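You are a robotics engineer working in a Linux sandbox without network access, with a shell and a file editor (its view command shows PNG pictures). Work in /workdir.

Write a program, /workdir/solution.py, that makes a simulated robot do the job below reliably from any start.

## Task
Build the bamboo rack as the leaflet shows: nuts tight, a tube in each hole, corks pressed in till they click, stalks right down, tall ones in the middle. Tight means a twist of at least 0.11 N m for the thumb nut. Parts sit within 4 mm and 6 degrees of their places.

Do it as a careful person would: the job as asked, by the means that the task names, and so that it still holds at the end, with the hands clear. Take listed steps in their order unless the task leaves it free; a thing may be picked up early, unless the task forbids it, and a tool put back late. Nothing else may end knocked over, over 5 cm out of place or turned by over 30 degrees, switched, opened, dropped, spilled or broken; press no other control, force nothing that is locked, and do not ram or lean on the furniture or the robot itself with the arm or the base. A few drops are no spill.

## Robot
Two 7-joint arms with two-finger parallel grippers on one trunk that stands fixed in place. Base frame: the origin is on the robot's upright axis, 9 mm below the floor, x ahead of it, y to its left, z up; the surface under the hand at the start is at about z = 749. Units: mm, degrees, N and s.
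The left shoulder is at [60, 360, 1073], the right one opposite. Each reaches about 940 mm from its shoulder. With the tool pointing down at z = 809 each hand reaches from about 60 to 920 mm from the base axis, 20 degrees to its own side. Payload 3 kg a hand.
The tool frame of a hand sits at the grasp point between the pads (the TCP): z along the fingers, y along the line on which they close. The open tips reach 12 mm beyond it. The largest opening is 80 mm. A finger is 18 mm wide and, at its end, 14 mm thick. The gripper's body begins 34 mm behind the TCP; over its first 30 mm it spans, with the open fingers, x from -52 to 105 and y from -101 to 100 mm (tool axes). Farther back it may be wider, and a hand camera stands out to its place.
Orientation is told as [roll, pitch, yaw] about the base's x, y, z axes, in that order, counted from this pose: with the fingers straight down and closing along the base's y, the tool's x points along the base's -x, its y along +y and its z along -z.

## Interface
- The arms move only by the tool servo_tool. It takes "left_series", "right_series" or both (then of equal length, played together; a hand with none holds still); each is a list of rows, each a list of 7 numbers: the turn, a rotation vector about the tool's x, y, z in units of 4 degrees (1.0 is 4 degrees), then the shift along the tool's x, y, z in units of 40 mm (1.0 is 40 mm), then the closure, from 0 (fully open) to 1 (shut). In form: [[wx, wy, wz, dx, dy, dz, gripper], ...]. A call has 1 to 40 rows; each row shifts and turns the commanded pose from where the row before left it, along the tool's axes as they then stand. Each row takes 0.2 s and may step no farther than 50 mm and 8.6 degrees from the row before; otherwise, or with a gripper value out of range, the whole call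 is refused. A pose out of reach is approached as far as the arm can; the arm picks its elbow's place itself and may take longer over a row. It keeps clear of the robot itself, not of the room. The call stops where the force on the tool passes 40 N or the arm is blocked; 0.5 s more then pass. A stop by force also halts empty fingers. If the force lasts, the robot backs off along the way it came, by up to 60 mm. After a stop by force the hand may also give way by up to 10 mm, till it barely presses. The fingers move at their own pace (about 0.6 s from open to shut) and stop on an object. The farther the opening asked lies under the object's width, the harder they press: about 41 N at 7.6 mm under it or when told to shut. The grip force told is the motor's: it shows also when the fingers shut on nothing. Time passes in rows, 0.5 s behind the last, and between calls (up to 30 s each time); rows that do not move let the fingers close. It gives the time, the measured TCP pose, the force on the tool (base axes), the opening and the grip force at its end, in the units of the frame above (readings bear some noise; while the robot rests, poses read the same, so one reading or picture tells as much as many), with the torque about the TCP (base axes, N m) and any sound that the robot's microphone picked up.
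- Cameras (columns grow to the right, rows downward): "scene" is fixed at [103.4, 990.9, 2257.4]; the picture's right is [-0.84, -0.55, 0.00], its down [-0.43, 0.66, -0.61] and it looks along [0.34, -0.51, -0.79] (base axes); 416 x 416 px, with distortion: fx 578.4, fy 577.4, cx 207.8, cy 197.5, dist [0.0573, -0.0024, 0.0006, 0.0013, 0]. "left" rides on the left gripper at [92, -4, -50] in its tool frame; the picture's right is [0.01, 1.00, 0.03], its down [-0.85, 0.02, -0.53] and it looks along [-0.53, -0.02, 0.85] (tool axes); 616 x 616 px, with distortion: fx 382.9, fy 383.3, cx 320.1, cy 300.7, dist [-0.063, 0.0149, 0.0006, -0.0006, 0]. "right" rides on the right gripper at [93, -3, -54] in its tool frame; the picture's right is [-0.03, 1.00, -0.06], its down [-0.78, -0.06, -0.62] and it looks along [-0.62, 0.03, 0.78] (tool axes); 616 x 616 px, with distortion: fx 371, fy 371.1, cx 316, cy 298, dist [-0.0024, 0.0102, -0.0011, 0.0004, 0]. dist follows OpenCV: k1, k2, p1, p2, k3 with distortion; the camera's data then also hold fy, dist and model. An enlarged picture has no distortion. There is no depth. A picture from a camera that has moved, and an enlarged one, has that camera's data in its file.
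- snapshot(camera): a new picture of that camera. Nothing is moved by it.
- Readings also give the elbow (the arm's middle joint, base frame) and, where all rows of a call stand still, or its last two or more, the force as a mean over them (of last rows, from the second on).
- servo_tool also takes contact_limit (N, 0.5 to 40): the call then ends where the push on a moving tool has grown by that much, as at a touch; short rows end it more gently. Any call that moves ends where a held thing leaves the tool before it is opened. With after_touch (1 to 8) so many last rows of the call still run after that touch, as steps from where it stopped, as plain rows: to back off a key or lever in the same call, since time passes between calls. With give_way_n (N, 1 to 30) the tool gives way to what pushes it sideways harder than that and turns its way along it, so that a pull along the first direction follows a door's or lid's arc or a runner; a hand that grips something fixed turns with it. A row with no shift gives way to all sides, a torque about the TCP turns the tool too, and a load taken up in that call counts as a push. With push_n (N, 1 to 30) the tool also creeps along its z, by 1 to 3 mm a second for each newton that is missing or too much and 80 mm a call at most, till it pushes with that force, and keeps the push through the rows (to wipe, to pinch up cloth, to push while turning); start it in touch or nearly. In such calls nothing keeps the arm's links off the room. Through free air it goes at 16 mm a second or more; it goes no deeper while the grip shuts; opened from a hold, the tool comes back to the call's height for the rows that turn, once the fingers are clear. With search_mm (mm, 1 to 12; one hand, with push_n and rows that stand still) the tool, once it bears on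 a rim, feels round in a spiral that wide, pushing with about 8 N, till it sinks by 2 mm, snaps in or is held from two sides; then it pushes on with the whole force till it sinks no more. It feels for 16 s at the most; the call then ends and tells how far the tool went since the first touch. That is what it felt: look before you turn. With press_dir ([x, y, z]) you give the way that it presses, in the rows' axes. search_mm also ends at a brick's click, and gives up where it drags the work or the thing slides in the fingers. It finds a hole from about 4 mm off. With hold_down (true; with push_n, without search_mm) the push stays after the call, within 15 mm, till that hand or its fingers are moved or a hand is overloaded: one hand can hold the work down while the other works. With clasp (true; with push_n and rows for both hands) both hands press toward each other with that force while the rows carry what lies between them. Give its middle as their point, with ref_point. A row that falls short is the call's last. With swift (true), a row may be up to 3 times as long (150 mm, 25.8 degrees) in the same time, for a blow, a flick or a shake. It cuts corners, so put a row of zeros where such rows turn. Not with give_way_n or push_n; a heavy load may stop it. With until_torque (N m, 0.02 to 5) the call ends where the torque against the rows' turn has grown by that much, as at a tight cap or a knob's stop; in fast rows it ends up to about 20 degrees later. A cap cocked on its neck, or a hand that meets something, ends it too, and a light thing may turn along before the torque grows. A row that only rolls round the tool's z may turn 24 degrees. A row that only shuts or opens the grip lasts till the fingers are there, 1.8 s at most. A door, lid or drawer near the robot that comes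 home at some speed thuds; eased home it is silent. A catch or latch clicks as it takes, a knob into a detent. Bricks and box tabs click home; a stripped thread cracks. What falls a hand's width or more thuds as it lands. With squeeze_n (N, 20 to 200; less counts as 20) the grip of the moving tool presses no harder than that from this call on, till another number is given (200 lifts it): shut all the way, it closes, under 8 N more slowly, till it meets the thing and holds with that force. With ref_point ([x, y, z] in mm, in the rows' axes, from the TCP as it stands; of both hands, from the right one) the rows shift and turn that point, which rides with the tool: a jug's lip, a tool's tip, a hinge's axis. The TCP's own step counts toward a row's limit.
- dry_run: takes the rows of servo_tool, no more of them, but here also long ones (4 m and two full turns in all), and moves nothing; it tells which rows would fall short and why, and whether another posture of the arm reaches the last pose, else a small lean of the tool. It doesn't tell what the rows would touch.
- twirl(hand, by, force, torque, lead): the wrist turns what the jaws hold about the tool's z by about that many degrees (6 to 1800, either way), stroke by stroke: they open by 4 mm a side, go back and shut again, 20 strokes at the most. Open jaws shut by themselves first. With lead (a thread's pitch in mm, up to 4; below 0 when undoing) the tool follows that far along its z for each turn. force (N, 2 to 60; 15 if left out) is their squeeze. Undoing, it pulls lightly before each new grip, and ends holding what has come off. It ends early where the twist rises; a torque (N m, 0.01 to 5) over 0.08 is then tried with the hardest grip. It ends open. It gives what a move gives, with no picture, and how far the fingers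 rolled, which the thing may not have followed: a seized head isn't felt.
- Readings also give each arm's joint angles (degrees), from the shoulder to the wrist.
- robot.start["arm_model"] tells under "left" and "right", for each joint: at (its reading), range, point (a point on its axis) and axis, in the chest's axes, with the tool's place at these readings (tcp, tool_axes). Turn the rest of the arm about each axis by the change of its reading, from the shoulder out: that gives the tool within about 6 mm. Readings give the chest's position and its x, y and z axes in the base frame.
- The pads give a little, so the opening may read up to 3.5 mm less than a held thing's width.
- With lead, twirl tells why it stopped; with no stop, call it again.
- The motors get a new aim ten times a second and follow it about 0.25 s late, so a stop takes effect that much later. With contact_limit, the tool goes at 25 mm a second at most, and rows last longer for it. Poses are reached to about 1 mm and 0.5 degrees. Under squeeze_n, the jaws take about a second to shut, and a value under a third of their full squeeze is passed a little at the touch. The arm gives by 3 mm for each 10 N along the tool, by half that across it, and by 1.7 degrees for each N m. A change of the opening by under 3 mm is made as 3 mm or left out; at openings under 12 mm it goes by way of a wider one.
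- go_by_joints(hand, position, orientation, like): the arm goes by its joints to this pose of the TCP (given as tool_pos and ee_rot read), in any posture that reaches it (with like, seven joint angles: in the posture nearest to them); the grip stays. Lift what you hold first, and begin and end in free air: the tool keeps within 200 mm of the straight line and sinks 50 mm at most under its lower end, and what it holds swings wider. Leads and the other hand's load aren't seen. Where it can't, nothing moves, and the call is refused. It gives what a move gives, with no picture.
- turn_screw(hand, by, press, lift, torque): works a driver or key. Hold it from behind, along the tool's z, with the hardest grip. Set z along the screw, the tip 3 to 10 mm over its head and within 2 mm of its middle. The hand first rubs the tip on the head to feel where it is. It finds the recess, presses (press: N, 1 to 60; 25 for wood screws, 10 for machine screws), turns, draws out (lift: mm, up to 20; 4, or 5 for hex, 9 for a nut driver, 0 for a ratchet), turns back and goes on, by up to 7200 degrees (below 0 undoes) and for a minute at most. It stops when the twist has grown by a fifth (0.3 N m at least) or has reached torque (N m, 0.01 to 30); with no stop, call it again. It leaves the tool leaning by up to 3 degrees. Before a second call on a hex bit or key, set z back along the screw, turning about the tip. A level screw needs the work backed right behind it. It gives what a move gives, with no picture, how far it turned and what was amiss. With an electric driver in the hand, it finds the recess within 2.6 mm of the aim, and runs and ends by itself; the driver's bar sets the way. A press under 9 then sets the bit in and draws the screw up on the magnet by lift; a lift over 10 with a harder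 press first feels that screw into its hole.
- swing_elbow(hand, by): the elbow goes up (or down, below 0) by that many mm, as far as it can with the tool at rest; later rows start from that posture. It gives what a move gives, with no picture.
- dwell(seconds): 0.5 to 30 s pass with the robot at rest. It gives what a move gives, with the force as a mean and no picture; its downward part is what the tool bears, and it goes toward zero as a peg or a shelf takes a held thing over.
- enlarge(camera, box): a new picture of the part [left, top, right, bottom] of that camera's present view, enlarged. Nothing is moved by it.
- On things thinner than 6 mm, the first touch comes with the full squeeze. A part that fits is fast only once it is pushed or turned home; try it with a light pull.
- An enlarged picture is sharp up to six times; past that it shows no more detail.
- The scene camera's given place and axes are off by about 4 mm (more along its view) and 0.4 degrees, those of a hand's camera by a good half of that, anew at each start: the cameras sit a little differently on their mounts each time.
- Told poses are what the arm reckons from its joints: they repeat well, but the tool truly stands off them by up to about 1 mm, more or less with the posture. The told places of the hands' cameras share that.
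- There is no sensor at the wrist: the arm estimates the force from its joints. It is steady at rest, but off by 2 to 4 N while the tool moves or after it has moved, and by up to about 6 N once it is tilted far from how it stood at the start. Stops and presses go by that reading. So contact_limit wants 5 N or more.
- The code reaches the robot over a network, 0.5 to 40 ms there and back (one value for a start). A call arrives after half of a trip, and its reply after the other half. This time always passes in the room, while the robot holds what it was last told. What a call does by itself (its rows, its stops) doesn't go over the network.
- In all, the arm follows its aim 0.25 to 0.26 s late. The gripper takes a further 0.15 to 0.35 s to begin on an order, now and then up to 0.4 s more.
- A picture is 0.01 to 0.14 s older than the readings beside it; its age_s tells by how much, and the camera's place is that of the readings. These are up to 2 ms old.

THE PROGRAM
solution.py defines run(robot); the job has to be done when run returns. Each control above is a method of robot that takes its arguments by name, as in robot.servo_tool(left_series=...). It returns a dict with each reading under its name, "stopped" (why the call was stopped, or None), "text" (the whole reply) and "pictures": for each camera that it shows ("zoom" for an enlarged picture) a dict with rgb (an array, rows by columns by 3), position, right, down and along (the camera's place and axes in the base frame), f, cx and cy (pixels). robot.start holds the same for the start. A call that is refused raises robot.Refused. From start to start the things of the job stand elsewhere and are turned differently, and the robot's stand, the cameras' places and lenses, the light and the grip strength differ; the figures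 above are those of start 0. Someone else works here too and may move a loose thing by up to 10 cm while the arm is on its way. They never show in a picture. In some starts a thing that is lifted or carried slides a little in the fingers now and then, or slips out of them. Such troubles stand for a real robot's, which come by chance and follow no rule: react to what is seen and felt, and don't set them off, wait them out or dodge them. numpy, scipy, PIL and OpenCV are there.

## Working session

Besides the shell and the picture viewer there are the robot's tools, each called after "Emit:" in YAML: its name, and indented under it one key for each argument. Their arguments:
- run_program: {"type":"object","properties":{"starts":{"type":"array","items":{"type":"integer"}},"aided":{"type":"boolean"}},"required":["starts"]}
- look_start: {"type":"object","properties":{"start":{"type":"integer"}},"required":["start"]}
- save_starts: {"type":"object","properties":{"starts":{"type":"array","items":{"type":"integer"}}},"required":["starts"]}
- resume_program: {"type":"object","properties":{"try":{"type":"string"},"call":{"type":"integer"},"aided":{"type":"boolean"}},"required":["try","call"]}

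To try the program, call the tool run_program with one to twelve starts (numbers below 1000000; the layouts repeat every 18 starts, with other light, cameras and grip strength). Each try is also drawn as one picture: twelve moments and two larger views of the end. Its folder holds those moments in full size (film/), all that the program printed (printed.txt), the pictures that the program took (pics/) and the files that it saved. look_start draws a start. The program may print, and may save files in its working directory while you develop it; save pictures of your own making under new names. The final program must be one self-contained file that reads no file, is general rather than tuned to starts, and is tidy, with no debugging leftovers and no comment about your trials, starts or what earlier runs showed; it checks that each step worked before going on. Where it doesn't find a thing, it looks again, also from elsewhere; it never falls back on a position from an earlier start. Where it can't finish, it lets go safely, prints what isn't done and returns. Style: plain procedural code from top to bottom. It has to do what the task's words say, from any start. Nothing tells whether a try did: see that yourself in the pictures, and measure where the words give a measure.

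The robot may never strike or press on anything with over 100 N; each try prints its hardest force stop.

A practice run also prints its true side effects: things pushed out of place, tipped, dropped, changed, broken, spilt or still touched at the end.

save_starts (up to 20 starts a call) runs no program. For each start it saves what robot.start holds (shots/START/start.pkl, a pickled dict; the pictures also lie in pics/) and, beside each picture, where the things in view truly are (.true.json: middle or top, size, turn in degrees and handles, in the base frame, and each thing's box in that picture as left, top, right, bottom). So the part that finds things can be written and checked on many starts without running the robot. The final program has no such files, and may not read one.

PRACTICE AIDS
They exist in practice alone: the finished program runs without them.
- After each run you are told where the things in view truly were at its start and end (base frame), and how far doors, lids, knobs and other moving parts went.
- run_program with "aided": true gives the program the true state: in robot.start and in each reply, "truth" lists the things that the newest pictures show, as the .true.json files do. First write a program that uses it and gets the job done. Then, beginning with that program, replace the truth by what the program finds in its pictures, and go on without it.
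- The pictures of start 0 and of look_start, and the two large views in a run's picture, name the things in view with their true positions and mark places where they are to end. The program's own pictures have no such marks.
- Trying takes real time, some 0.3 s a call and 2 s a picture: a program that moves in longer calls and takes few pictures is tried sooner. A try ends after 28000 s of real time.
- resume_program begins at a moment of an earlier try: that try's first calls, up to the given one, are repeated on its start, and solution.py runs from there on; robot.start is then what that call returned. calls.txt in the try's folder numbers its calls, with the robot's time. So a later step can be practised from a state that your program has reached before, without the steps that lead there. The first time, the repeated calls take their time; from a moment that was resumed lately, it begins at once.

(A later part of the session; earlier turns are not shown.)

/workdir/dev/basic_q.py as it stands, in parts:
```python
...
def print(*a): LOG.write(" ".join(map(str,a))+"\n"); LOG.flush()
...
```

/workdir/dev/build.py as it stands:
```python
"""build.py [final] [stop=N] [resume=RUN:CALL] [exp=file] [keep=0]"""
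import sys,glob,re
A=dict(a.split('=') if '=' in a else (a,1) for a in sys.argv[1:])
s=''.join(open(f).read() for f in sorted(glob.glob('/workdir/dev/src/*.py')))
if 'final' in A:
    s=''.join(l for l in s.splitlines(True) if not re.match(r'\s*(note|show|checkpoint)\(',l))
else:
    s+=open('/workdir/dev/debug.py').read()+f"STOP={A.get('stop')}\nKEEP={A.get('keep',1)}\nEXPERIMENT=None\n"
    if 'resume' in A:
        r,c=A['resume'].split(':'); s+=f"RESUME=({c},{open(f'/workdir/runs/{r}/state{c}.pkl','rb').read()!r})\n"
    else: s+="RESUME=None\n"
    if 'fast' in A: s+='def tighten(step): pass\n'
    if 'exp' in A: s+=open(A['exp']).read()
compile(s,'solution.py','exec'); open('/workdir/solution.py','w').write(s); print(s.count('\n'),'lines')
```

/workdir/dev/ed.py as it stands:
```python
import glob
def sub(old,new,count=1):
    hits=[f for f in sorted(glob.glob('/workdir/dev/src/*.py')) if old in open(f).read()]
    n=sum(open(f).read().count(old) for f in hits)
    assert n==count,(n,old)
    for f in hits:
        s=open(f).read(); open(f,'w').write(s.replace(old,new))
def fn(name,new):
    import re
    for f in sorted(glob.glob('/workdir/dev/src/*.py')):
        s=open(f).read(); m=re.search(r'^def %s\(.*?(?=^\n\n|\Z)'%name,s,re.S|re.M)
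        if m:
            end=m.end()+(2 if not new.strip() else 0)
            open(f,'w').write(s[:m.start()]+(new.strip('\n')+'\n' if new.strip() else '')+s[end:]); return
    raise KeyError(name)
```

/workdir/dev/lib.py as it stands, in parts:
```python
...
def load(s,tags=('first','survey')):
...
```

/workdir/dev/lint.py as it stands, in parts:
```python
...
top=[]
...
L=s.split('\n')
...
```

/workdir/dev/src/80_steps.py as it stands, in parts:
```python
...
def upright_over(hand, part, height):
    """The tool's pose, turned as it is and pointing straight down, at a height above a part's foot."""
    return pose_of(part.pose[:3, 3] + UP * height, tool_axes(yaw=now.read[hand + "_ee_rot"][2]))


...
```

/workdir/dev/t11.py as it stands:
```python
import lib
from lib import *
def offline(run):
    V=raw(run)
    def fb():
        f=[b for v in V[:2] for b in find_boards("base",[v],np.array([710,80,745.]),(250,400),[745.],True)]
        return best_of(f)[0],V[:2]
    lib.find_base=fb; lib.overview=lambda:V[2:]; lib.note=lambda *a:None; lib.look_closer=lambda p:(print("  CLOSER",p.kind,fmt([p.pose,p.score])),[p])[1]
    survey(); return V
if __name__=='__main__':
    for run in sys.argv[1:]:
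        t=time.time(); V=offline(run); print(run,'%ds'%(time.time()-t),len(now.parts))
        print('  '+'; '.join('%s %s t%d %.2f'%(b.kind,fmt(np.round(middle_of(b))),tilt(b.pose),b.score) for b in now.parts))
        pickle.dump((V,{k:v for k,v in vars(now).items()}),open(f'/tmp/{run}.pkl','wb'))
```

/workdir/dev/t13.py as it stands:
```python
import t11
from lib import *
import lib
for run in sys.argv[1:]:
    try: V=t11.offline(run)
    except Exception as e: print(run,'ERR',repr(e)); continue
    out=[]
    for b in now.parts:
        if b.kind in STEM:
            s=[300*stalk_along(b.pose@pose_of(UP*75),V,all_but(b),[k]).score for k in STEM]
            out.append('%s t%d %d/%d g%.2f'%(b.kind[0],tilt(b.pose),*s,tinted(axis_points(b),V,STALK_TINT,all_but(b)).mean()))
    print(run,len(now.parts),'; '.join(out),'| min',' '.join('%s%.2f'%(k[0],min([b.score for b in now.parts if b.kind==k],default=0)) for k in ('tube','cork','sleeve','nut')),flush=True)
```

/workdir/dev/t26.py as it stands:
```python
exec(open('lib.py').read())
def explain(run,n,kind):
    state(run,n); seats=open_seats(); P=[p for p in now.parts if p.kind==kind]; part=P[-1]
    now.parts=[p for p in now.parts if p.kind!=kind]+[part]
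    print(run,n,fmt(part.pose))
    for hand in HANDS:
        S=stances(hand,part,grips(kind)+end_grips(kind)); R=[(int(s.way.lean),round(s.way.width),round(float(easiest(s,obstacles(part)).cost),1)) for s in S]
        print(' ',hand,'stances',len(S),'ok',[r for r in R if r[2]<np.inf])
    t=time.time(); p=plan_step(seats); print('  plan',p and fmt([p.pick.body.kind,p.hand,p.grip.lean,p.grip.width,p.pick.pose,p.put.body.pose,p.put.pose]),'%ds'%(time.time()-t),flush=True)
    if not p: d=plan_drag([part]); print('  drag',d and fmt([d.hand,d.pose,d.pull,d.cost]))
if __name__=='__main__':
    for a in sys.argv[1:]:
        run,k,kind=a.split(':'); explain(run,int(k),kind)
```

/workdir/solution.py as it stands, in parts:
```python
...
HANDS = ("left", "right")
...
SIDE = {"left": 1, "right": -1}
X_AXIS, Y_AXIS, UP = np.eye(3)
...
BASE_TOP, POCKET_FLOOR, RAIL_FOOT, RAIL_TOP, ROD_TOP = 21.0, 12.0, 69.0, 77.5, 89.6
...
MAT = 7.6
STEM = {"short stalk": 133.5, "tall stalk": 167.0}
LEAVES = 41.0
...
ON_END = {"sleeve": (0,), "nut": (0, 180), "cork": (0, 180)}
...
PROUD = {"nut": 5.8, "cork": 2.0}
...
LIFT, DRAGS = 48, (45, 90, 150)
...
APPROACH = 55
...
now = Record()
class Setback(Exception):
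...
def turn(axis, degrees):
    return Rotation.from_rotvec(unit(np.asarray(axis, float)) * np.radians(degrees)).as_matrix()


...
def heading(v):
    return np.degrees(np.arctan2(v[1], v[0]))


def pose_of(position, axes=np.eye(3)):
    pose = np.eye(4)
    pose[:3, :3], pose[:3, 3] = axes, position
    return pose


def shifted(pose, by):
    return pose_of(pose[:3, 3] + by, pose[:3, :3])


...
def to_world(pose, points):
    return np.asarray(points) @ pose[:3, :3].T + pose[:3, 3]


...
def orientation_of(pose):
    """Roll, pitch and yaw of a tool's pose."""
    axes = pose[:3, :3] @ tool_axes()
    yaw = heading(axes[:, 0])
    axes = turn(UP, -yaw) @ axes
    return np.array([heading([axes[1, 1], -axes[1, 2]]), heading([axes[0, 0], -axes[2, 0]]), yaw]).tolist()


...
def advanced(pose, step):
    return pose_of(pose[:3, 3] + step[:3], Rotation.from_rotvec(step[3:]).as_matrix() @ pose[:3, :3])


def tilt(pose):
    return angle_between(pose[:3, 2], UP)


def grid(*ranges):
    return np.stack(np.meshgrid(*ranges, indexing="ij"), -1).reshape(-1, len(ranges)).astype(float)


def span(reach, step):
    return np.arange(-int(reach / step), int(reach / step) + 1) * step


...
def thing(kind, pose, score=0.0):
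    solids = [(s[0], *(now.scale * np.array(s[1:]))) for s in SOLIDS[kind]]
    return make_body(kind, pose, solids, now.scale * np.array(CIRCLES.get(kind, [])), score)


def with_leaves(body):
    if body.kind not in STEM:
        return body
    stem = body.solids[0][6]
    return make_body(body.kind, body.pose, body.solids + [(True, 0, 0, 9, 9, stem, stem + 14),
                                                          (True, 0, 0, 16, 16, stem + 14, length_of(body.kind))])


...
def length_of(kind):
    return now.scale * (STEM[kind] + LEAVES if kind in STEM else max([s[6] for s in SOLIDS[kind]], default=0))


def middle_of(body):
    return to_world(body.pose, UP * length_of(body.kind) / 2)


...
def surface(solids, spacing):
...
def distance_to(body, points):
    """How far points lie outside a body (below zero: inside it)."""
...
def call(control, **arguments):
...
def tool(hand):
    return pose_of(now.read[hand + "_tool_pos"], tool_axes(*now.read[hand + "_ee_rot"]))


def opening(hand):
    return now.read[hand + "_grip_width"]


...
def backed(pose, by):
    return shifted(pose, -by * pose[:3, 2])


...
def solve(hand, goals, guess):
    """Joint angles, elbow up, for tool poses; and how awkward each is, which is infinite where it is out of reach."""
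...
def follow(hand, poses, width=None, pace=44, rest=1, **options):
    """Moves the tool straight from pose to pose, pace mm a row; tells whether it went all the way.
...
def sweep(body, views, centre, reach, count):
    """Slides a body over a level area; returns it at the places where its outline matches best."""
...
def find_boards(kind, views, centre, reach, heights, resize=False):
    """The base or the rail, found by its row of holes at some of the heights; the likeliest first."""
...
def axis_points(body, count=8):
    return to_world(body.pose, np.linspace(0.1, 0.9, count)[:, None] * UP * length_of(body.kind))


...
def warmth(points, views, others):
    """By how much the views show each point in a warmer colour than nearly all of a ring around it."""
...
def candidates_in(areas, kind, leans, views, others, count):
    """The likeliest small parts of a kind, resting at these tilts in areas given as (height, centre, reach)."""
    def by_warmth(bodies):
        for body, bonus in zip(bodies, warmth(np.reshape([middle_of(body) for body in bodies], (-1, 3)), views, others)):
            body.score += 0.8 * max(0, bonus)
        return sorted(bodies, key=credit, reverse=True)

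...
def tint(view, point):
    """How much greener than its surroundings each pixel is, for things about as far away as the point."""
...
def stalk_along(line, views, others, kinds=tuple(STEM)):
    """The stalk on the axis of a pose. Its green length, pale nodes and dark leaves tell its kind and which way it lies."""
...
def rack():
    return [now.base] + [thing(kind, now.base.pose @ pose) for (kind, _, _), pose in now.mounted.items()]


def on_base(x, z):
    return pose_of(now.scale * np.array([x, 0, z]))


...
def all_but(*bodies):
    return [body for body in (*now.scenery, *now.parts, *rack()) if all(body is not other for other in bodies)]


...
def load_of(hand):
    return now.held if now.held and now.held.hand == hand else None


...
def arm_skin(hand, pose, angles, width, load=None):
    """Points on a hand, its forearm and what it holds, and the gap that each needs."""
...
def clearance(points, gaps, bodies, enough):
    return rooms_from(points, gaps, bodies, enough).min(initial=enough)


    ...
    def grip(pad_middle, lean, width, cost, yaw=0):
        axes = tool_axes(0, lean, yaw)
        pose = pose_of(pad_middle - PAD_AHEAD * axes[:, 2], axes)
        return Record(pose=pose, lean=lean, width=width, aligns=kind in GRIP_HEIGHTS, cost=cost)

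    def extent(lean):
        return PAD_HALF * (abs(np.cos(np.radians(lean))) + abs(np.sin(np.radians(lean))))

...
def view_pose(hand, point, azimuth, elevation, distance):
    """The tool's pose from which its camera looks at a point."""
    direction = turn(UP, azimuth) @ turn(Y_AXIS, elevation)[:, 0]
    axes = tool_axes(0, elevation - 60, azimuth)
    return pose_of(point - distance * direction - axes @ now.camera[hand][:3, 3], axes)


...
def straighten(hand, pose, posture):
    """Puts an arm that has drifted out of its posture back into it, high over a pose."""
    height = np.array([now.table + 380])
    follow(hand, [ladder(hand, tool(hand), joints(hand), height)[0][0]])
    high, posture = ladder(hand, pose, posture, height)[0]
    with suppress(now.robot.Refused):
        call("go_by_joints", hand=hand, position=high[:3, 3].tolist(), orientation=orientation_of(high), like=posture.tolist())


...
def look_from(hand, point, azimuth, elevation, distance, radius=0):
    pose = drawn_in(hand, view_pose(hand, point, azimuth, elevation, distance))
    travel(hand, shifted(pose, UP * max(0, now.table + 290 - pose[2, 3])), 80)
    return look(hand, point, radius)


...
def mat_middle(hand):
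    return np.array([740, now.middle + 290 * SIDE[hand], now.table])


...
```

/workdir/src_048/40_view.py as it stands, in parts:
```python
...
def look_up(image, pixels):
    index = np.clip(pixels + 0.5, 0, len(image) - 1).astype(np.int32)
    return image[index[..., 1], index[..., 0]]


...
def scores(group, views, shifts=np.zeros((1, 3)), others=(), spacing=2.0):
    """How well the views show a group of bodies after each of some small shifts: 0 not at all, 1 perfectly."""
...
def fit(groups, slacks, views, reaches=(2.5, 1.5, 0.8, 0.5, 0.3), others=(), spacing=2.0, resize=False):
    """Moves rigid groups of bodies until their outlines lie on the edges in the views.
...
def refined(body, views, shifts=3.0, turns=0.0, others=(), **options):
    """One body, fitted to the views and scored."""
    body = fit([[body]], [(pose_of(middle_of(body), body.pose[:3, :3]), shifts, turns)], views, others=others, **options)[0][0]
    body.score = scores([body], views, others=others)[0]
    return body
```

```bash
cd /workdir/dev; rm -rf /workdir/src_pre_tidy; cp -r src /workdir/src_pre_tidy; cat > _t.txt <<'EOF'
@10:90
# The thread's pitch, and the twist (N m) to be felt: the 0.11 that is asked and a margin for the reading's error.
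@10:100
GRIP_HEIGHTS = {"sleeve": (39, 24), "tube": (84, 48, 22, 12),
                "short stalk": (119, 85, 45), "tall stalk": (122, 152, 137, 90, 50)}
@10:105
SWEEP = ((0, 0), (0, 12), (12, 0), (0, 26), (26, 0), (0, 42), (42, 0), (0, 60), (0, 85),
         (APPROACH, 0), (APPROACH, 35), (APPROACH, 70))
@10:107
SURVEY = ((-290, 0, 58, 400), (-200, -20, 82, 400), (0, 60, 55, 420),
          (0, 0, 52, 430), (50, 0, 85, 400), (0, -85, 58, 410))
@10:93
DIP = ((14, -2.6, 0, -1), (14, -2.6, 0, 3.5), (14, 0, 0, 4), (14, 0.4, 1.5, 4.5), (14, 0.4, 1.5, 4.5),
@10:94
       (14, 0.7, -1.5, 5), (14, 0.7, -1.5, 5), (14, 1, 1.5, 5.4), (14, 1, 1.5, 5.4),
       (12, 1.4, -1, 5.7), (5, 1.8, 0, 5.8), (0, 0.3, 0, 5.8))
@10:98
# How far the pads' middle and the fingertips lie ahead of the TCP, and half the side of a pad.
@10:99
PAD_AHEAD, TIP, PAD_HALF = 3.2, 12.0, 8.8
# Long parts are held at these heights, the best first.
@30:56
            halves = twist.as_quat()
            angles[:, 6] += 2 * np.degrees(np.arctan2((halves[:, :3] * axes[:, 6]).sum(1), halves[:, 3]))
@30:61
            damped = slope.transpose(0, 2, 1) @ slope + 0.002 * np.eye(6)
            change = ease + (slope @ np.linalg.solve(damped, wanted[..., None]))[..., 0]
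@30:64
        angles[:, :6] = np.clip(angles[:, :6], low[:6] + 6, high[:6] - 6)
        angles[:, 3] = np.maximum(angles[:, 3], 33)
@30:66
    awkward = (4 * (np.maximum(0, 1 - room / [30, 30, 30, 50, 70, 40, 45]) ** 2).sum(1)
               + 3 * np.maximum(0, 1 - angles[:, 3] / 55))
@30:80
            guess = swivel[chosen] + [0, 25, 0, 90, forearm_roll, 65, 0]
            angles[chosen], awkward[chosen] = solve(hand, goals[chosen], guess)
@40:10
        distortion = np.array(picture["dist"], float)
        maps = cv2.initUndistortRectifyMap(given, distortion, None, lens, rgb.shape[1::-1], cv2.CV_32F)
@40:140
    """For outline points: the direction in which they are measured, the way to the nearest edge, and its clearness."""
@40:156
    bend = np.maximum(2 * here - before - after, 1e-6)
    offset = steps[1:-1] + 0.75 * np.clip((after - before) / (2 * bend), -0.5, 0.5)
@40:192
        rows, ways, weights, widths = np.vstack(rows), *map(np.concatenate, (ways, weights, widths))
@40:197
        frames = [frame for frame, _, _ in slacks]
        steps = [step @ frame[:3, :3].T for step, frame in zip((state * spreads)[:6 * len(frames)].reshape(-1, 2, 3), frames)]
@40:198
        changes = [advanced(pose_of(frame[:3, 3]), step.ravel()) @ pose_of(-frame[:3, 3])
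                   for frame, step in zip(frames, steps)]
@40:205
    slack = (pose_of(middle_of(body), body.pose[:3, :3]), shifts, turns)
    body = fit([[body]], [slack], views, others=others, **options)[0][0]
@50:50
    holes = [hole for z in heights
             for hole in sweep(thing("hole", pose_of(UP * (z + top * scale))), views, centre, reach, 40)]
@50:121
    on_mat = any(distance_to(body, inside)[0] < 0 for body in now.scenery if body.kind == "mat")
    return now.table + MAT * now.scale * on_mat
@50:166
        ring = [look_up(view.warmth, pixels + 22 * zoom * turn(UP, angle)[:2, 0]) for angle in range(0, 360, 30)]
@50:167
        total += free * np.clip(look_up(view.warmth, pixels) - np.sort(ring, 0)[-3:], -0.1, 0.3).mean(0)
@50:198
        middles = np.reshape([middle_of(body) for body in bodies], (-1, 3))
        for body, bonus in zip(bodies, warmth(middles, views, others)):
@50:205
    return by_warmth([refined(body, views, 2.5, (12, 12, 0) if 1 < tilt(body.pose) < 179 else 0, others)
                      for body in rough])
@50:213
    everywhere = [(rise, centre, reach) for rise in (0, MAT)]
    candidates = candidates_in(everywhere, kind, ON_END[kind], views, others, 6 * count + 2)
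@50:282
    """The stalk on the axis of a pose. Its green length, pale nodes and dark leaves tell its kind and its top."""
@50:293
    node = np.clip(5 * (red - np.maximum(np.roll(red, 5), np.roll(red, -5))), 0, 1)
    node *= np.roll(green, 6) * np.roll(green, -6)
@50:310
    """There are two stalks of each kind: if three seem alike, the one that passes best for the other kind changes."""
@50:314
            readings = [(part, *(stalk_along(part.pose @ pose_of(UP * 75), views, all_but(part), [kind])
                                 for kind in kinds)) for part in alike]
@50:315
@50:332
        telling = slant > 0.45 and look_up(view.free, pixels).all()
        paling.append(look_up(tint(view, end), pixels) @ [-1, -1, 1, 1] * telling)
@50:340
    heights = np.arange(4, length_of(kind) + 12, 6)
    points = grid(span(reach[0], 6), span(reach[1], 6), heights) + [*centre[:2], now.table]
@50:349
        standing = sweep(thing(kind, pose_of(UP * (now.table + 4))), views, centre, reach, 30)
        runs += [(middle_of(body), UP) for body in standing
@60:53
    parts = [(surface(solids[:2], 3.5), 1.0, 0.5), (surface(solids[2:6], 5), 2.0, 0.5),
             (surface(solids[6:], 12), 7.0, 0)]
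@60:54
    return (np.vstack([points for points, _, _ in parts]),
            np.concatenate([np.full(len(points), gap) for points, gap, _ in parts]),
@60:62
    held = np.zeros((0, 3))
    if load:
        held = to_world(load.pose, surface(with_leaves(thing(load.kind, load.pose)).solids, 8))
@60:95
        return [grip([x * size, side * 26.2 * size, POCKET_FLOOR * size + 1.5 + extent(lean)],
                     lean, 29.5 * size, abs(x) / 10 + abs(lean) / 4)
@60:106
            from_above = extent(lean) + (2.5 if kind == "nut" else 9.5)
            heights = [from_above if abs(lean) <= 90 else length_of(kind) - extent(lean) - 1.5]
@60:111
            cost = rank + out / 5 + abs(lean) / (12 if kind in PROUD else 90) + 0.7 * (lean % 90 > 0)
            way = grip([np.sign(lean) * out, 0, height], lean, width, cost)
@60:122
                   cost=8 + (out + abs(aside)) / 2)
            for out, aside in product((3.5, 7), (0, -4.5, 4.5)) if kind in ON_END]
@60:128
        spins = (0,) if body.kind == "base" else (0, 180)
        return np.array([body.pose @ pose_of(0, turn(UP, spin)) for spin in spins])
@60:195
                    stance.best = Record(cost=stance.costs[k] + cost, pose=stance.poses[k],
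                                         width=width, body=stance.body)
@60:271
    strain = (np.clip((right.max() - 745) / 12, 0, 4) + np.clip((left.max() - 780) / 20, 0, 4)
              + max(0, farthest - 745) / 12)
@60:339
    pulls = [way * turn(UP, heading(part.pose[:3, 2]) + azimuth)[:, 0]
             for way, azimuth in product(DRAGS, range(0, 360, 20))]
@60:380
    pairs = sorted(product(parts, now.parts), key=lambda pair: distance_to(pair[0], axis_points(pair[1])).min())
    for part, other in pairs:
@60:403
    poses = np.array([shifted(pose, rise * UP + slant * max(0, rise - 60) * inward)
                      for rise, slant in product(rises, slants)])
@60:405
    chosen = (np.minimum(awkward, 20).reshape(len(rises), -1) + 4 * slants).argmin(1)
    chosen += len(slants) * np.arange(len(rises))
@60:410
    """Poses and postures, a row apart, as the joints turn from one pose and posture to another without a sag."""
@60:445
    climb, descent = ([rung for rung in rungs[1:level + 1] if rung[0][2, 3] > end[2, 3]]
                      for rungs, end in ((up, start), (down, goal)))
@70:15
    return all(clearance(*arm_skin(hand, pose, angles, 80, load_of(hand)), bodies, margin) >= margin
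               for pose, angles in way)
@70:29
        call("go_by_joints", hand=hand, position=high[:3, 3].tolist(), orientation=orientation_of(high),
             like=posture.tolist())
@70:84
        found = [board for view in views[-2:]
                 for board in find_boards("base", [view], aim, (250, 400), [now.table], resize=True)]
@70:100
            for aside, azimuth, elevation, distance in SURVEY:
                aim = mat_middle(hand) + SIDE[hand] * aside * Y_AXIS
                views.append(look_from(hand, aim, SIDE[hand] * azimuth, elevation, distance))
@70:101
@70:119
    rails = find_boards("rail", views, centre, reach, [now.table + 17.5], resize=True)
    now.parts = [rail for rail in rails[:1] if rail.score > 0.6]
@70:177
    match = np.array([scores([one], views, shifts, others, 3.0) for one in turned])
    match = match - 0.002 * np.linalg.norm(shifts, axis=1)
@70:186
    """Turns a view a little so that it shows the rack at the right height, and with sideways at the right place."""
@70:190
        match = scores(rack(), [view], shifts @ view.pose[:3, :3].T, others, 2.5)
        match = match - 0.025 * np.linalg.norm(shifts, axis=1)
@70:219
            if board.score > 0.35:
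                now.base = thing("base", pose_of([*board.pose[:2, 3], now.table], turn(UP, yaw)))
@70:244
    """Counts the part of a step as mounted, or as loose if it is stuck above its place; tells whether it shows."""
@70:282
    places = product(range(0, 360, 15), (20, 32), (340, 420, 520))
    poses = [tool(hand)] + [view_pose(hand, point, *place) for place in places]
@80:105
    """Sets the held part down at a free place, as gently as its lie in the fingers allows, or else where it was."""
@80:150
    """Views of the held part over its seat; the free hand looks from two sides if the other cannot see the seat."""
@80:162
    """Brings the held part upright and exactly over its seat; gives the tool's pose at which it meets the rack."""
@80:191
    """Dips one side of a cork into its tube, draws it to the wall in a zigzag and rights it, which centres it."""
@80:216
        missed = now.held.kind in STEM and short > depth - 6
        if short < 2.7 or not reach or missed or opening(hand) < now.held.width - 5:
@80:252
    """Where a mounted part stands and how far it rises above its place; it no longer counts if it has gone."""
@80:271
    """Brings the handier tool, pointing down, over a mounted part, to work that high above its foot; gives the hand."""
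@80:307
    """Takes a hand off a nut and finds the rack again; gives the angle by which the rack has turned along."""
@80:311
    guesses = [start @ on_base(step[1], 0) @ pose_of(0, turn(UP, -angle)) @ on_base(-step[1], 0)
               for angle in (0, 7, 14)]
@80:322
    """Turns a seated nut on a little with the hardest grip; gives the twist, which falls away as the jaws open."""
@80:332
    """Twirls a nut down its rod with a light grip, then wrenches it until it feels tight twice, or very clearly."""
@80:337
        grasp = upright_over(hand, nut, grip.pose[2, 3])
        follow(hand, [backed(grasp, 15), grasp], pace=5, contact_limit=9)
@80:415
                     camera_error=dict.fromkeys(HANDS, np.eye(4)), scenery=[], rests=[], parts=[], mounted={},
@80:416
                     held=None, unfastened=None, unsure=False, clicked=False,
                     vain=[], failed_grips=[], setbacks=0, chance=np.random.default_rng(0))
EOF
cat > _e.py <<'EOF'
import glob,re,collections
R=collections.defaultdict(dict)
for l in open('_t.txt'):
    if m:=re.match(r'@(\d+):(\d+)$',l): cur=R[m[1]][int(m[2])]=[]
    else: cur.append(l)
for k,E in R.items():
    f=glob.glob(f'src/{k}_*.py')[0]; L=open(f).readlines()
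    for n in sorted(E):
        if len(L[n-1])<=121: print('short line replaced',k,n,L[n-1].rstrip())
    open(f,'w').write(''.join(''.join(E[i+1]) if i+1 in E else l for i,l in enumerate(L)))
EOF
python3 _e.py; python3 build.py final; python3 lint.py; grep -nE '.{121,}' ../solution.py; sed -n '/^def fit/,/^def refined/p' src/40_view.py; tail -n 16 src/80_steps.py
```

```text
short line replaced 10 94        (14, 0.7, -1.5, 5), (14, 1, 1.5, 5.4), (14, 1, 1.5, 5.4), (12, 1.4, -1, 5.7), (5, 1.8, 0, 5.8), (0, 0.3, 0, 5.8))
short line replaced 10 99 PAD_AHEAD, TIP, PAD_HALF = 3.2, 12.0, 8.8
short line replaced 50 167         total += free * np.clip(look_up(view.warmth, pixels) - ring[-3:], -0.1, 0.3).mean(0)
short line replaced 50 315                         for part in alike]
short line replaced 70 101                       for aside, azimuth, elevation, distance in SURVEY]
2243 lines
unused ['run'] dups []
build unused set() undefined {'setback'}
blank runs [] def spacing [] long 1
662:        steps = [step @ frame[:3, :3].T for step, frame in zip((state * spreads)[:6 * len(frames)].reshape(-1, 2, 3), frames)]
def fit(groups, slacks, views, reaches=(2.5, 1.5, 0.8, 0.5, 0.3), others=(), spacing=2.0, resize=False):
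    """Moves rigid groups of bodies until their outlines lie on the edges in the views.

    A slack is (pose, shifts, turns): how far a group may be off along and about the axes of that pose.
    Each view may itself be slightly off, which cancels between groups that it shows together.
    With resize, the size of the kit is fitted too. Returns the moved groups.
    """
    spreads = [np.r_[np.broadcast_to(shifts, 3), np.radians(np.broadcast_to(turns, 3))] for _, shifts, turns in slacks]
    spreads = np.concatenate(spreads + [np.full(3 * len(views), 0.4), [0.03 * resize]])
    state, scale, moved = np.zeros(len(spreads)), now.scale, groups
    for reach in reaches:
        rows, ways, weights, widths = [np.zeros((0, len(state)))], [[]], [[]], [[]]
        for (v, view), (g, group) in product(enumerate(views), enumerate(moved)):
            own = slice(6 * len(groups) + 3 * v, 6 * len(groups) + 3 * v + 3)
            view = placed(view, shifted(view.pose, (state * spreads)[own]))
            rest = [body for other in moved if other is not group for body in other]
            points, tangents = shown_edges(view, group, spacing, [*rest, *others])
            if len(points) < 3:
                continue
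            direction, way, clear, pixel = nearest_edges(view, points, tangents, reach)
            frame = slacks[g][0]
            row = np.zeros((len(points), len(state)))
            row[:, 6 * g:6 * g + 3] = direction @ frame[:3, :3]
            row[:, 6 * g + 3:6 * g + 6] = np.cross(points - frame[:3, 3], direction) @ frame[:3, :3]
            row[:, own] = -direction
            row[:, -1] = ((points - group[0].pose[:3, 3]) * direction).sum(1)
            rows.append(row * spreads)
            ways.append(way + rows[-1] @ state)
            weights.append(clear * min(1, 60 / len(points)) / (0.2 ** 2 + (0.5 * pixel) ** 2))
            widths.append(np.maximum(0.7 * reach, 0.7 * pixel))
        rows, ways, weights, widths = np.vstack(rows), *map(np.concatenate, (ways, weights, widths))
        for _ in range(4):
            weighted = rows.T * (weights / (1 + ((ways - rows @ state) / widths) ** 2) ** 2)
            state = np.linalg.solve(weighted @ rows + np.eye(len(state)), weighted @ ways)
        now.scale = scale * (1 + state[-1] * spreads[-1])
        frames = [frame for frame, _, _ in slacks]
        steps = [step @ frame[:3, :3].T for step, frame in zip((state * spreads)[:6 * len(frames)].reshape(-1, 2, 3), frames)]
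        changes = [advanced(pose_of(frame[:3, 3]), step.ravel()) @ pose_of(-frame[:3, 3])
                   for frame, step in zip(frames, steps)]
        moved = [[thing(body.kind, change @ body.pose) for body in group] for group, change in zip(groups, changes)]
    return moved


def refined(body, views, shifts=3.0, turns=0.0, others=(), **options):
    lacking = "; ".join(f"{count} x {what}" for what, count in undone().items())
    print(f"Not done: {lacking}" if lacking else "The rack is built.")


def run(robot):
    start = robot.start
    vars(now).update(robot=robot, read=dict(start), arms=start["arm_model"], closure=dict.fromkeys(HANDS, 0.0),
                     chest=pose_of(start["chest position"], np.transpose(start["chest axes"])), scale=1.0, table=745.0,
                     camera_error=dict.fromkeys(HANDS, np.eye(4)), scenery=[], rests=[], parts=[], mounted={},
                     held=None, unfastened=None, unsure=False, clicked=False,
                     vain=[], failed_grips=[], setbacks=0, chance=np.random.default_rng(0))
    now.base = thing("base", pose_of([700, 0, now.table]))
    now.aim = {hand: tool(hand) for hand in HANDS}
    now.lens = {hand: make_view(start["pictures"][hand], hand, []) for hand in HANDS}
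    now.camera = {hand: inverse(tool(hand)) @ now.lens[hand].pose for hand in HANDS}
    build()
```

```bash
cd /workdir/dev; grep -n "steps = \[step @" -B12 -A14 src/40_view.py; wc -l src/*.py
```

```text
188-            row[:, own] = -direction
189-            row[:, -1] = ((points - group[0].pose[:3, 3]) * direction).sum(1)
190-            rows.append(row * spreads)
191-            ways.append(way + rows[-1] @ state)
192-            weights.append(clear * min(1, 60 / len(points)) / (0.2 ** 2 + (0.5 * pixel) ** 2))
193-            widths.append(np.maximum(0.7 * reach, 0.7 * pixel))
194-        rows, ways, weights, widths = np.vstack(rows), *map(np.concatenate, (ways, weights, widths))
195-        for _ in range(4):
196-            weighted = rows.T * (weights / (1 + ((ways - rows @ state) / widths) ** 2) ** 2)
197-            state = np.linalg.solve(weighted @ rows + np.eye(len(state)), weighted @ ways)
198-        now.scale = scale * (1 + state[-1] * spreads[-1])
199-        frames = [frame for frame, _, _ in slacks]
200:        steps = [step @ frame[:3, :3].T for step, frame in zip((state * spreads)[:6 * len(frames)].reshape(-1, 2, 3), frames)]
201-        changes = [advanced(pose_of(frame[:3, 3]), step.ravel()) @ pose_of(-frame[:3, 3])
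202-                   for frame, step in zip(frames, steps)]
203-        moved = [[thing(body.kind, change @ body.pose) for body in group] for group, change in zip(groups, changes)]
204-    return moved
205-
206-
207-def refined(body, views, shifts=3.0, turns=0.0, others=(), **options):
208-    """One body, fitted to the views and scored."""
209-    slack = (pose_of(middle_of(body), body.pose[:3, :3]), shifts, turns)
210-    body = fit([[body]], [slack], views, others=others, **options)[0][0]
211-    body.score = scores([body], views, others=others)[0]
212-    return body
213-
214-
   209 src/10_head.py
   127 src/20_shapes.py
   126 src/30_arm.py
   214 src/40_view.py
   369 src/50_find.py
   493 src/60_plan.py
   309 src/70_moves.py
   425 src/80_steps.py
  2272 total
```

```bash
cd /workdir/dev; cat > _e.py <<'EOF'
from ed import *
sub('''        steps = [step @ frame[:3, :3].T for step, frame in zip((state * spreads)[:6 * len(frames)].reshape(-1, 2, 3), frames)]
''','''        steps = (state * spreads)[:6 * len(frames)].reshape(-1, 2, 3)
        steps = [step @ frame[:3, :3].T for step, frame in zip(steps, frames)]
''')
EOF
python3 _e.py; python3 build.py; (time python3 t13.py 039_start97 046_start108) 2>&1 | tail -50
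```

```text
2338 lines
  CLOSER nut [<[608.9 -159.1 752.2] z[-1 -0.02 0.01] x170> 0.66]
039_start97 17 s t0 241/214 g0.98; t t0 209/270 g0.99; s t0 230/182 g0.98; t t87 236/268 g1.00 | min t0.59 c0.79 s1.03 n0.66
046_start108 17 s t0 232/182 g0.92; s t83 228/192 g0.94; t t89 233/251 g0.92; t t89 222/262 g0.92 | min t0.54 c0.86 s1.04 n0.94

real	1m41.931s
user	1m41.066s
sys	0m2.246s
```

```bash
cd /workdir/dev; (time python3 t26.py 047_start110:247:nut) 2>&1 | tail -20; cat build.py; cat debug.py
```

```text
047_start110 247 <[510.2 -298.8 755.3] z[0 0 -1] x180>
  left stances 24 ok [(-135, 21, 9.9), (-135, 21, 10.9), (-135, 21, 9.9)]
  right stances 24 ok [(-135, 21, 6.7), (-135, 21, 7.3), (-135, 21, 6.5)]
  plan [nut right -135 20.8 <[510.2 -304.8 758.9] z[0 0.71 -0.71] x90> <[574.1 -81.6 756.1] z[0.94 0 -0.34] x180> <[572.7 -81.6 763] z[0.42 0 -0.91] x-180>] 3s

real	0m5.623s
user	0m5.526s
sys	0m0.088s
"""build.py [final] [stop=N] [resume=RUN:CALL] [exp=file] [keep=0]"""
import sys,glob,re
A=dict(a.split('=') if '=' in a else (a,1) for a in sys.argv[1:])
s=''.join(open(f).read() for f in sorted(glob.glob('/workdir/dev/src/*.py')))
if 'final' in A:
    s=''.join(l for l in s.splitlines(True) if not re.match(r'\s*(note|show|checkpoint)\(',l))
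else:
    s+=open('/workdir/dev/debug.py').read()+f"STOP={A.get('stop')}\nKEEP={A.get('keep',1)}\nEXPERIMENT=None\n"
    if 'resume' in A:
        r,c=A['resume'].split(':'); s+=f"RESUME=({c},{open(f'/workdir/runs/{r}/state{c}.pkl','rb').read()!r})\n"
    else: s+="RESUME=None\n"
    if 'fast' in A: s+='def tighten(step): pass\n'
    if 'exp' in A: s+=open(A['exp']).read()
compile(s,'solution.py','exec'); open('/workdir/solution.py','w').write(s); print(s.count('\n'),'lines')

# ================= development aids (not part of the final program)
import pickle, time, traceback, os
_LOG = open("log.txt", "w"); _T0 = time.time(); _N = [0, 0]
def _f(v):
    if isinstance(v, np.ndarray) and v.shape == (4, 4):
        e = Rotation.from_matrix(v[:3, :3]).as_matrix()
        return "<%s z%s x%s>" % (_f(v[:3, 3]), _f(np.round(e[:, 2], 2) + 0), int(heading(e[:, 0])))
    if isinstance(v, (list, tuple, np.ndarray)): return "[" + " ".join(_f(x) for x in v) + "]"
    if isinstance(v, (float, np.floating)): return ("%.2f" % v if abs(v) < 10 else "%.1f" % v).rstrip("0").rstrip(".")
    return str(v)
def note(*a):
    _LOG.write("%4d %5.0f #%d " % (time.time() - _T0, getattr(now, "read", {}).get("time_s", 0), _N[0]) + " ".join(_f(x) for x in a) + "\n"); _LOG.flush()
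def show(tag, views, bodies):
    ims = []
    if not views: return
    for view in views:
        im = view.rgb.copy()
        for b in bodies:
            P, _ = shown_edges(view, [b], max(.5, 6 * pixel_size(view, b.pose[:3, 3])), [o for o in bodies if o is not b])
            for u in project(view, P): cv2.circle(im, (int(u[0] * 8), int(u[1] * 8)), 5, (255, 0, 255), -1, cv2.LINE_AA, 3)
        ims.append(im[::-1, ::-1])
    _N[1] += 1
    cv2.imwrite("d%03d_%s.jpg" % (_N[1], tag), np.hstack(ims)[..., ::-1]); note("pic", _N[1], tag)
    if KEEP: pickle.dump(dict(scale=now.scale, views=[dict(jpg=cv2.imencode(".jpg", v.rgb, [1, 97, cv2.IMWRITE_JPEG_SAMPLING_FACTOR, cv2.IMWRITE_JPEG_SAMPLING_FACTOR_444])[1], pose=v.pose, f=v.f, centre=v.centre, hand=v.hand, hands=v.hands) for v in views], bodies=bodies, state=_state()), open("d%03d.pkl" % _N[1], "wb"))
def _state():
    s = {k: v for k, v in vars(now).items() if k != "robot"}
    s["read"] = {k: v for k, v in s["read"].items() if k != "pictures"}
    s["lens"] = {h: Record(f=v.f, centre=v.centre, size=v.size, pose=v.pose) for h, v in s["lens"].items()}
    return s
class _Stop(BaseException): pass
def checkpoint(*a):
    note("=====", *a); pickle.dump(_state(), open("state%d.pkl" % _N[0], "wb"))
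    if STOP is not None and len(now.mounted) >= STOP: raise _Stop
class _Robot:
    def __init__(s, r): s.r = r; s.start = r.start; s.Refused = r.Refused
    def __getattr__(s, name):
        def f(**k):
            try: r = getattr(s.r, name)(**k)
            except s.r.Refused as e: _N[0] += 1; note("REFUSED", name, e); raise
            _N[0] += 1
            if name not in ("snapshot", "enlarge"):
                h = k.get("hand") or ("left" if "left_series" in k else "right")
                extra = [l for l in r["text"].split("\n") if l and not l.startswith(("left_", "right_", "chest", "time_s")) and "joints allow" not in l and "stops so far" not in l]
                _LOG.write("     %5.0f #%d . %s %s %s %s -> %s F%s w%s %s\n" % (r.get("time_s", 0), _N[0], name[:5], h[0], len(k.get(h + "_series", [])), _f([(a, b) for a, b in k.items() if "series" not in a and a != "hand"]), _f(r.get(h + "_tool_pos")) + " e" + _f(np.round(r[h + "_tool_pos"] - now.aim[h][:3, 3], 1)), _f(r.get(h + "_contact_force")), r.get(h + "_grip_width"), " | ".join(extra).replace("the force on the tool changed by as much as was asked; the commanded pose now lies on the row's line, as far along as the tool got", "CONTACT")))
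            if "truth" in r and getattr(now, "unfastened", None) and now.unfastened[0] == "nut":
                T = r["truth"]; T = T["things"] if isinstance(T, dict) else T
                _LOG.write("       TRUTH " + " ".join("%s %s y%s" % (t["name"][-4:], _f(t["centre"]), t["yaw"]) for t in T if t["name"] in ("thumb nut", "rack base")) + "\n")
            return r
        return f
_run = run
def run(robot):
    try:
        if RESUME:
            vars(now).update(vain=[], failed_grips=[], setbacks=0, chance=np.random.default_rng(0)); vars(now).update(pickle.loads(RESUME[1])); _N[0] = RESUME[0]; now.robot = _Robot(robot); now.read.update(robot.start)
            now.rests = [thing(k, r.pose) for r in now.rests[:1] for k in ('blocks', 'pegs')]
            (EXPERIMENT or build)()
        else: _run(_Robot(robot))
    except _Stop: pass
    except Exception: note(traceback.format_exc()); print("CRASH", traceback.format_exc()[-600:])
    note("END")
```

```bash
cd /workdir/dev; cp -r src /workdir/src_049; python3 build.py final; python3 lint.py; python3 build.py; df -h /workdir | tail -1; nproc
```

```text
2244 lines
unused ['run'] dups []
build unused set() undefined {'setback'}
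blank runs [] def spacing [] long 0
2338 lines
/dev/vda        252G   15G   67G  18% /
2
```

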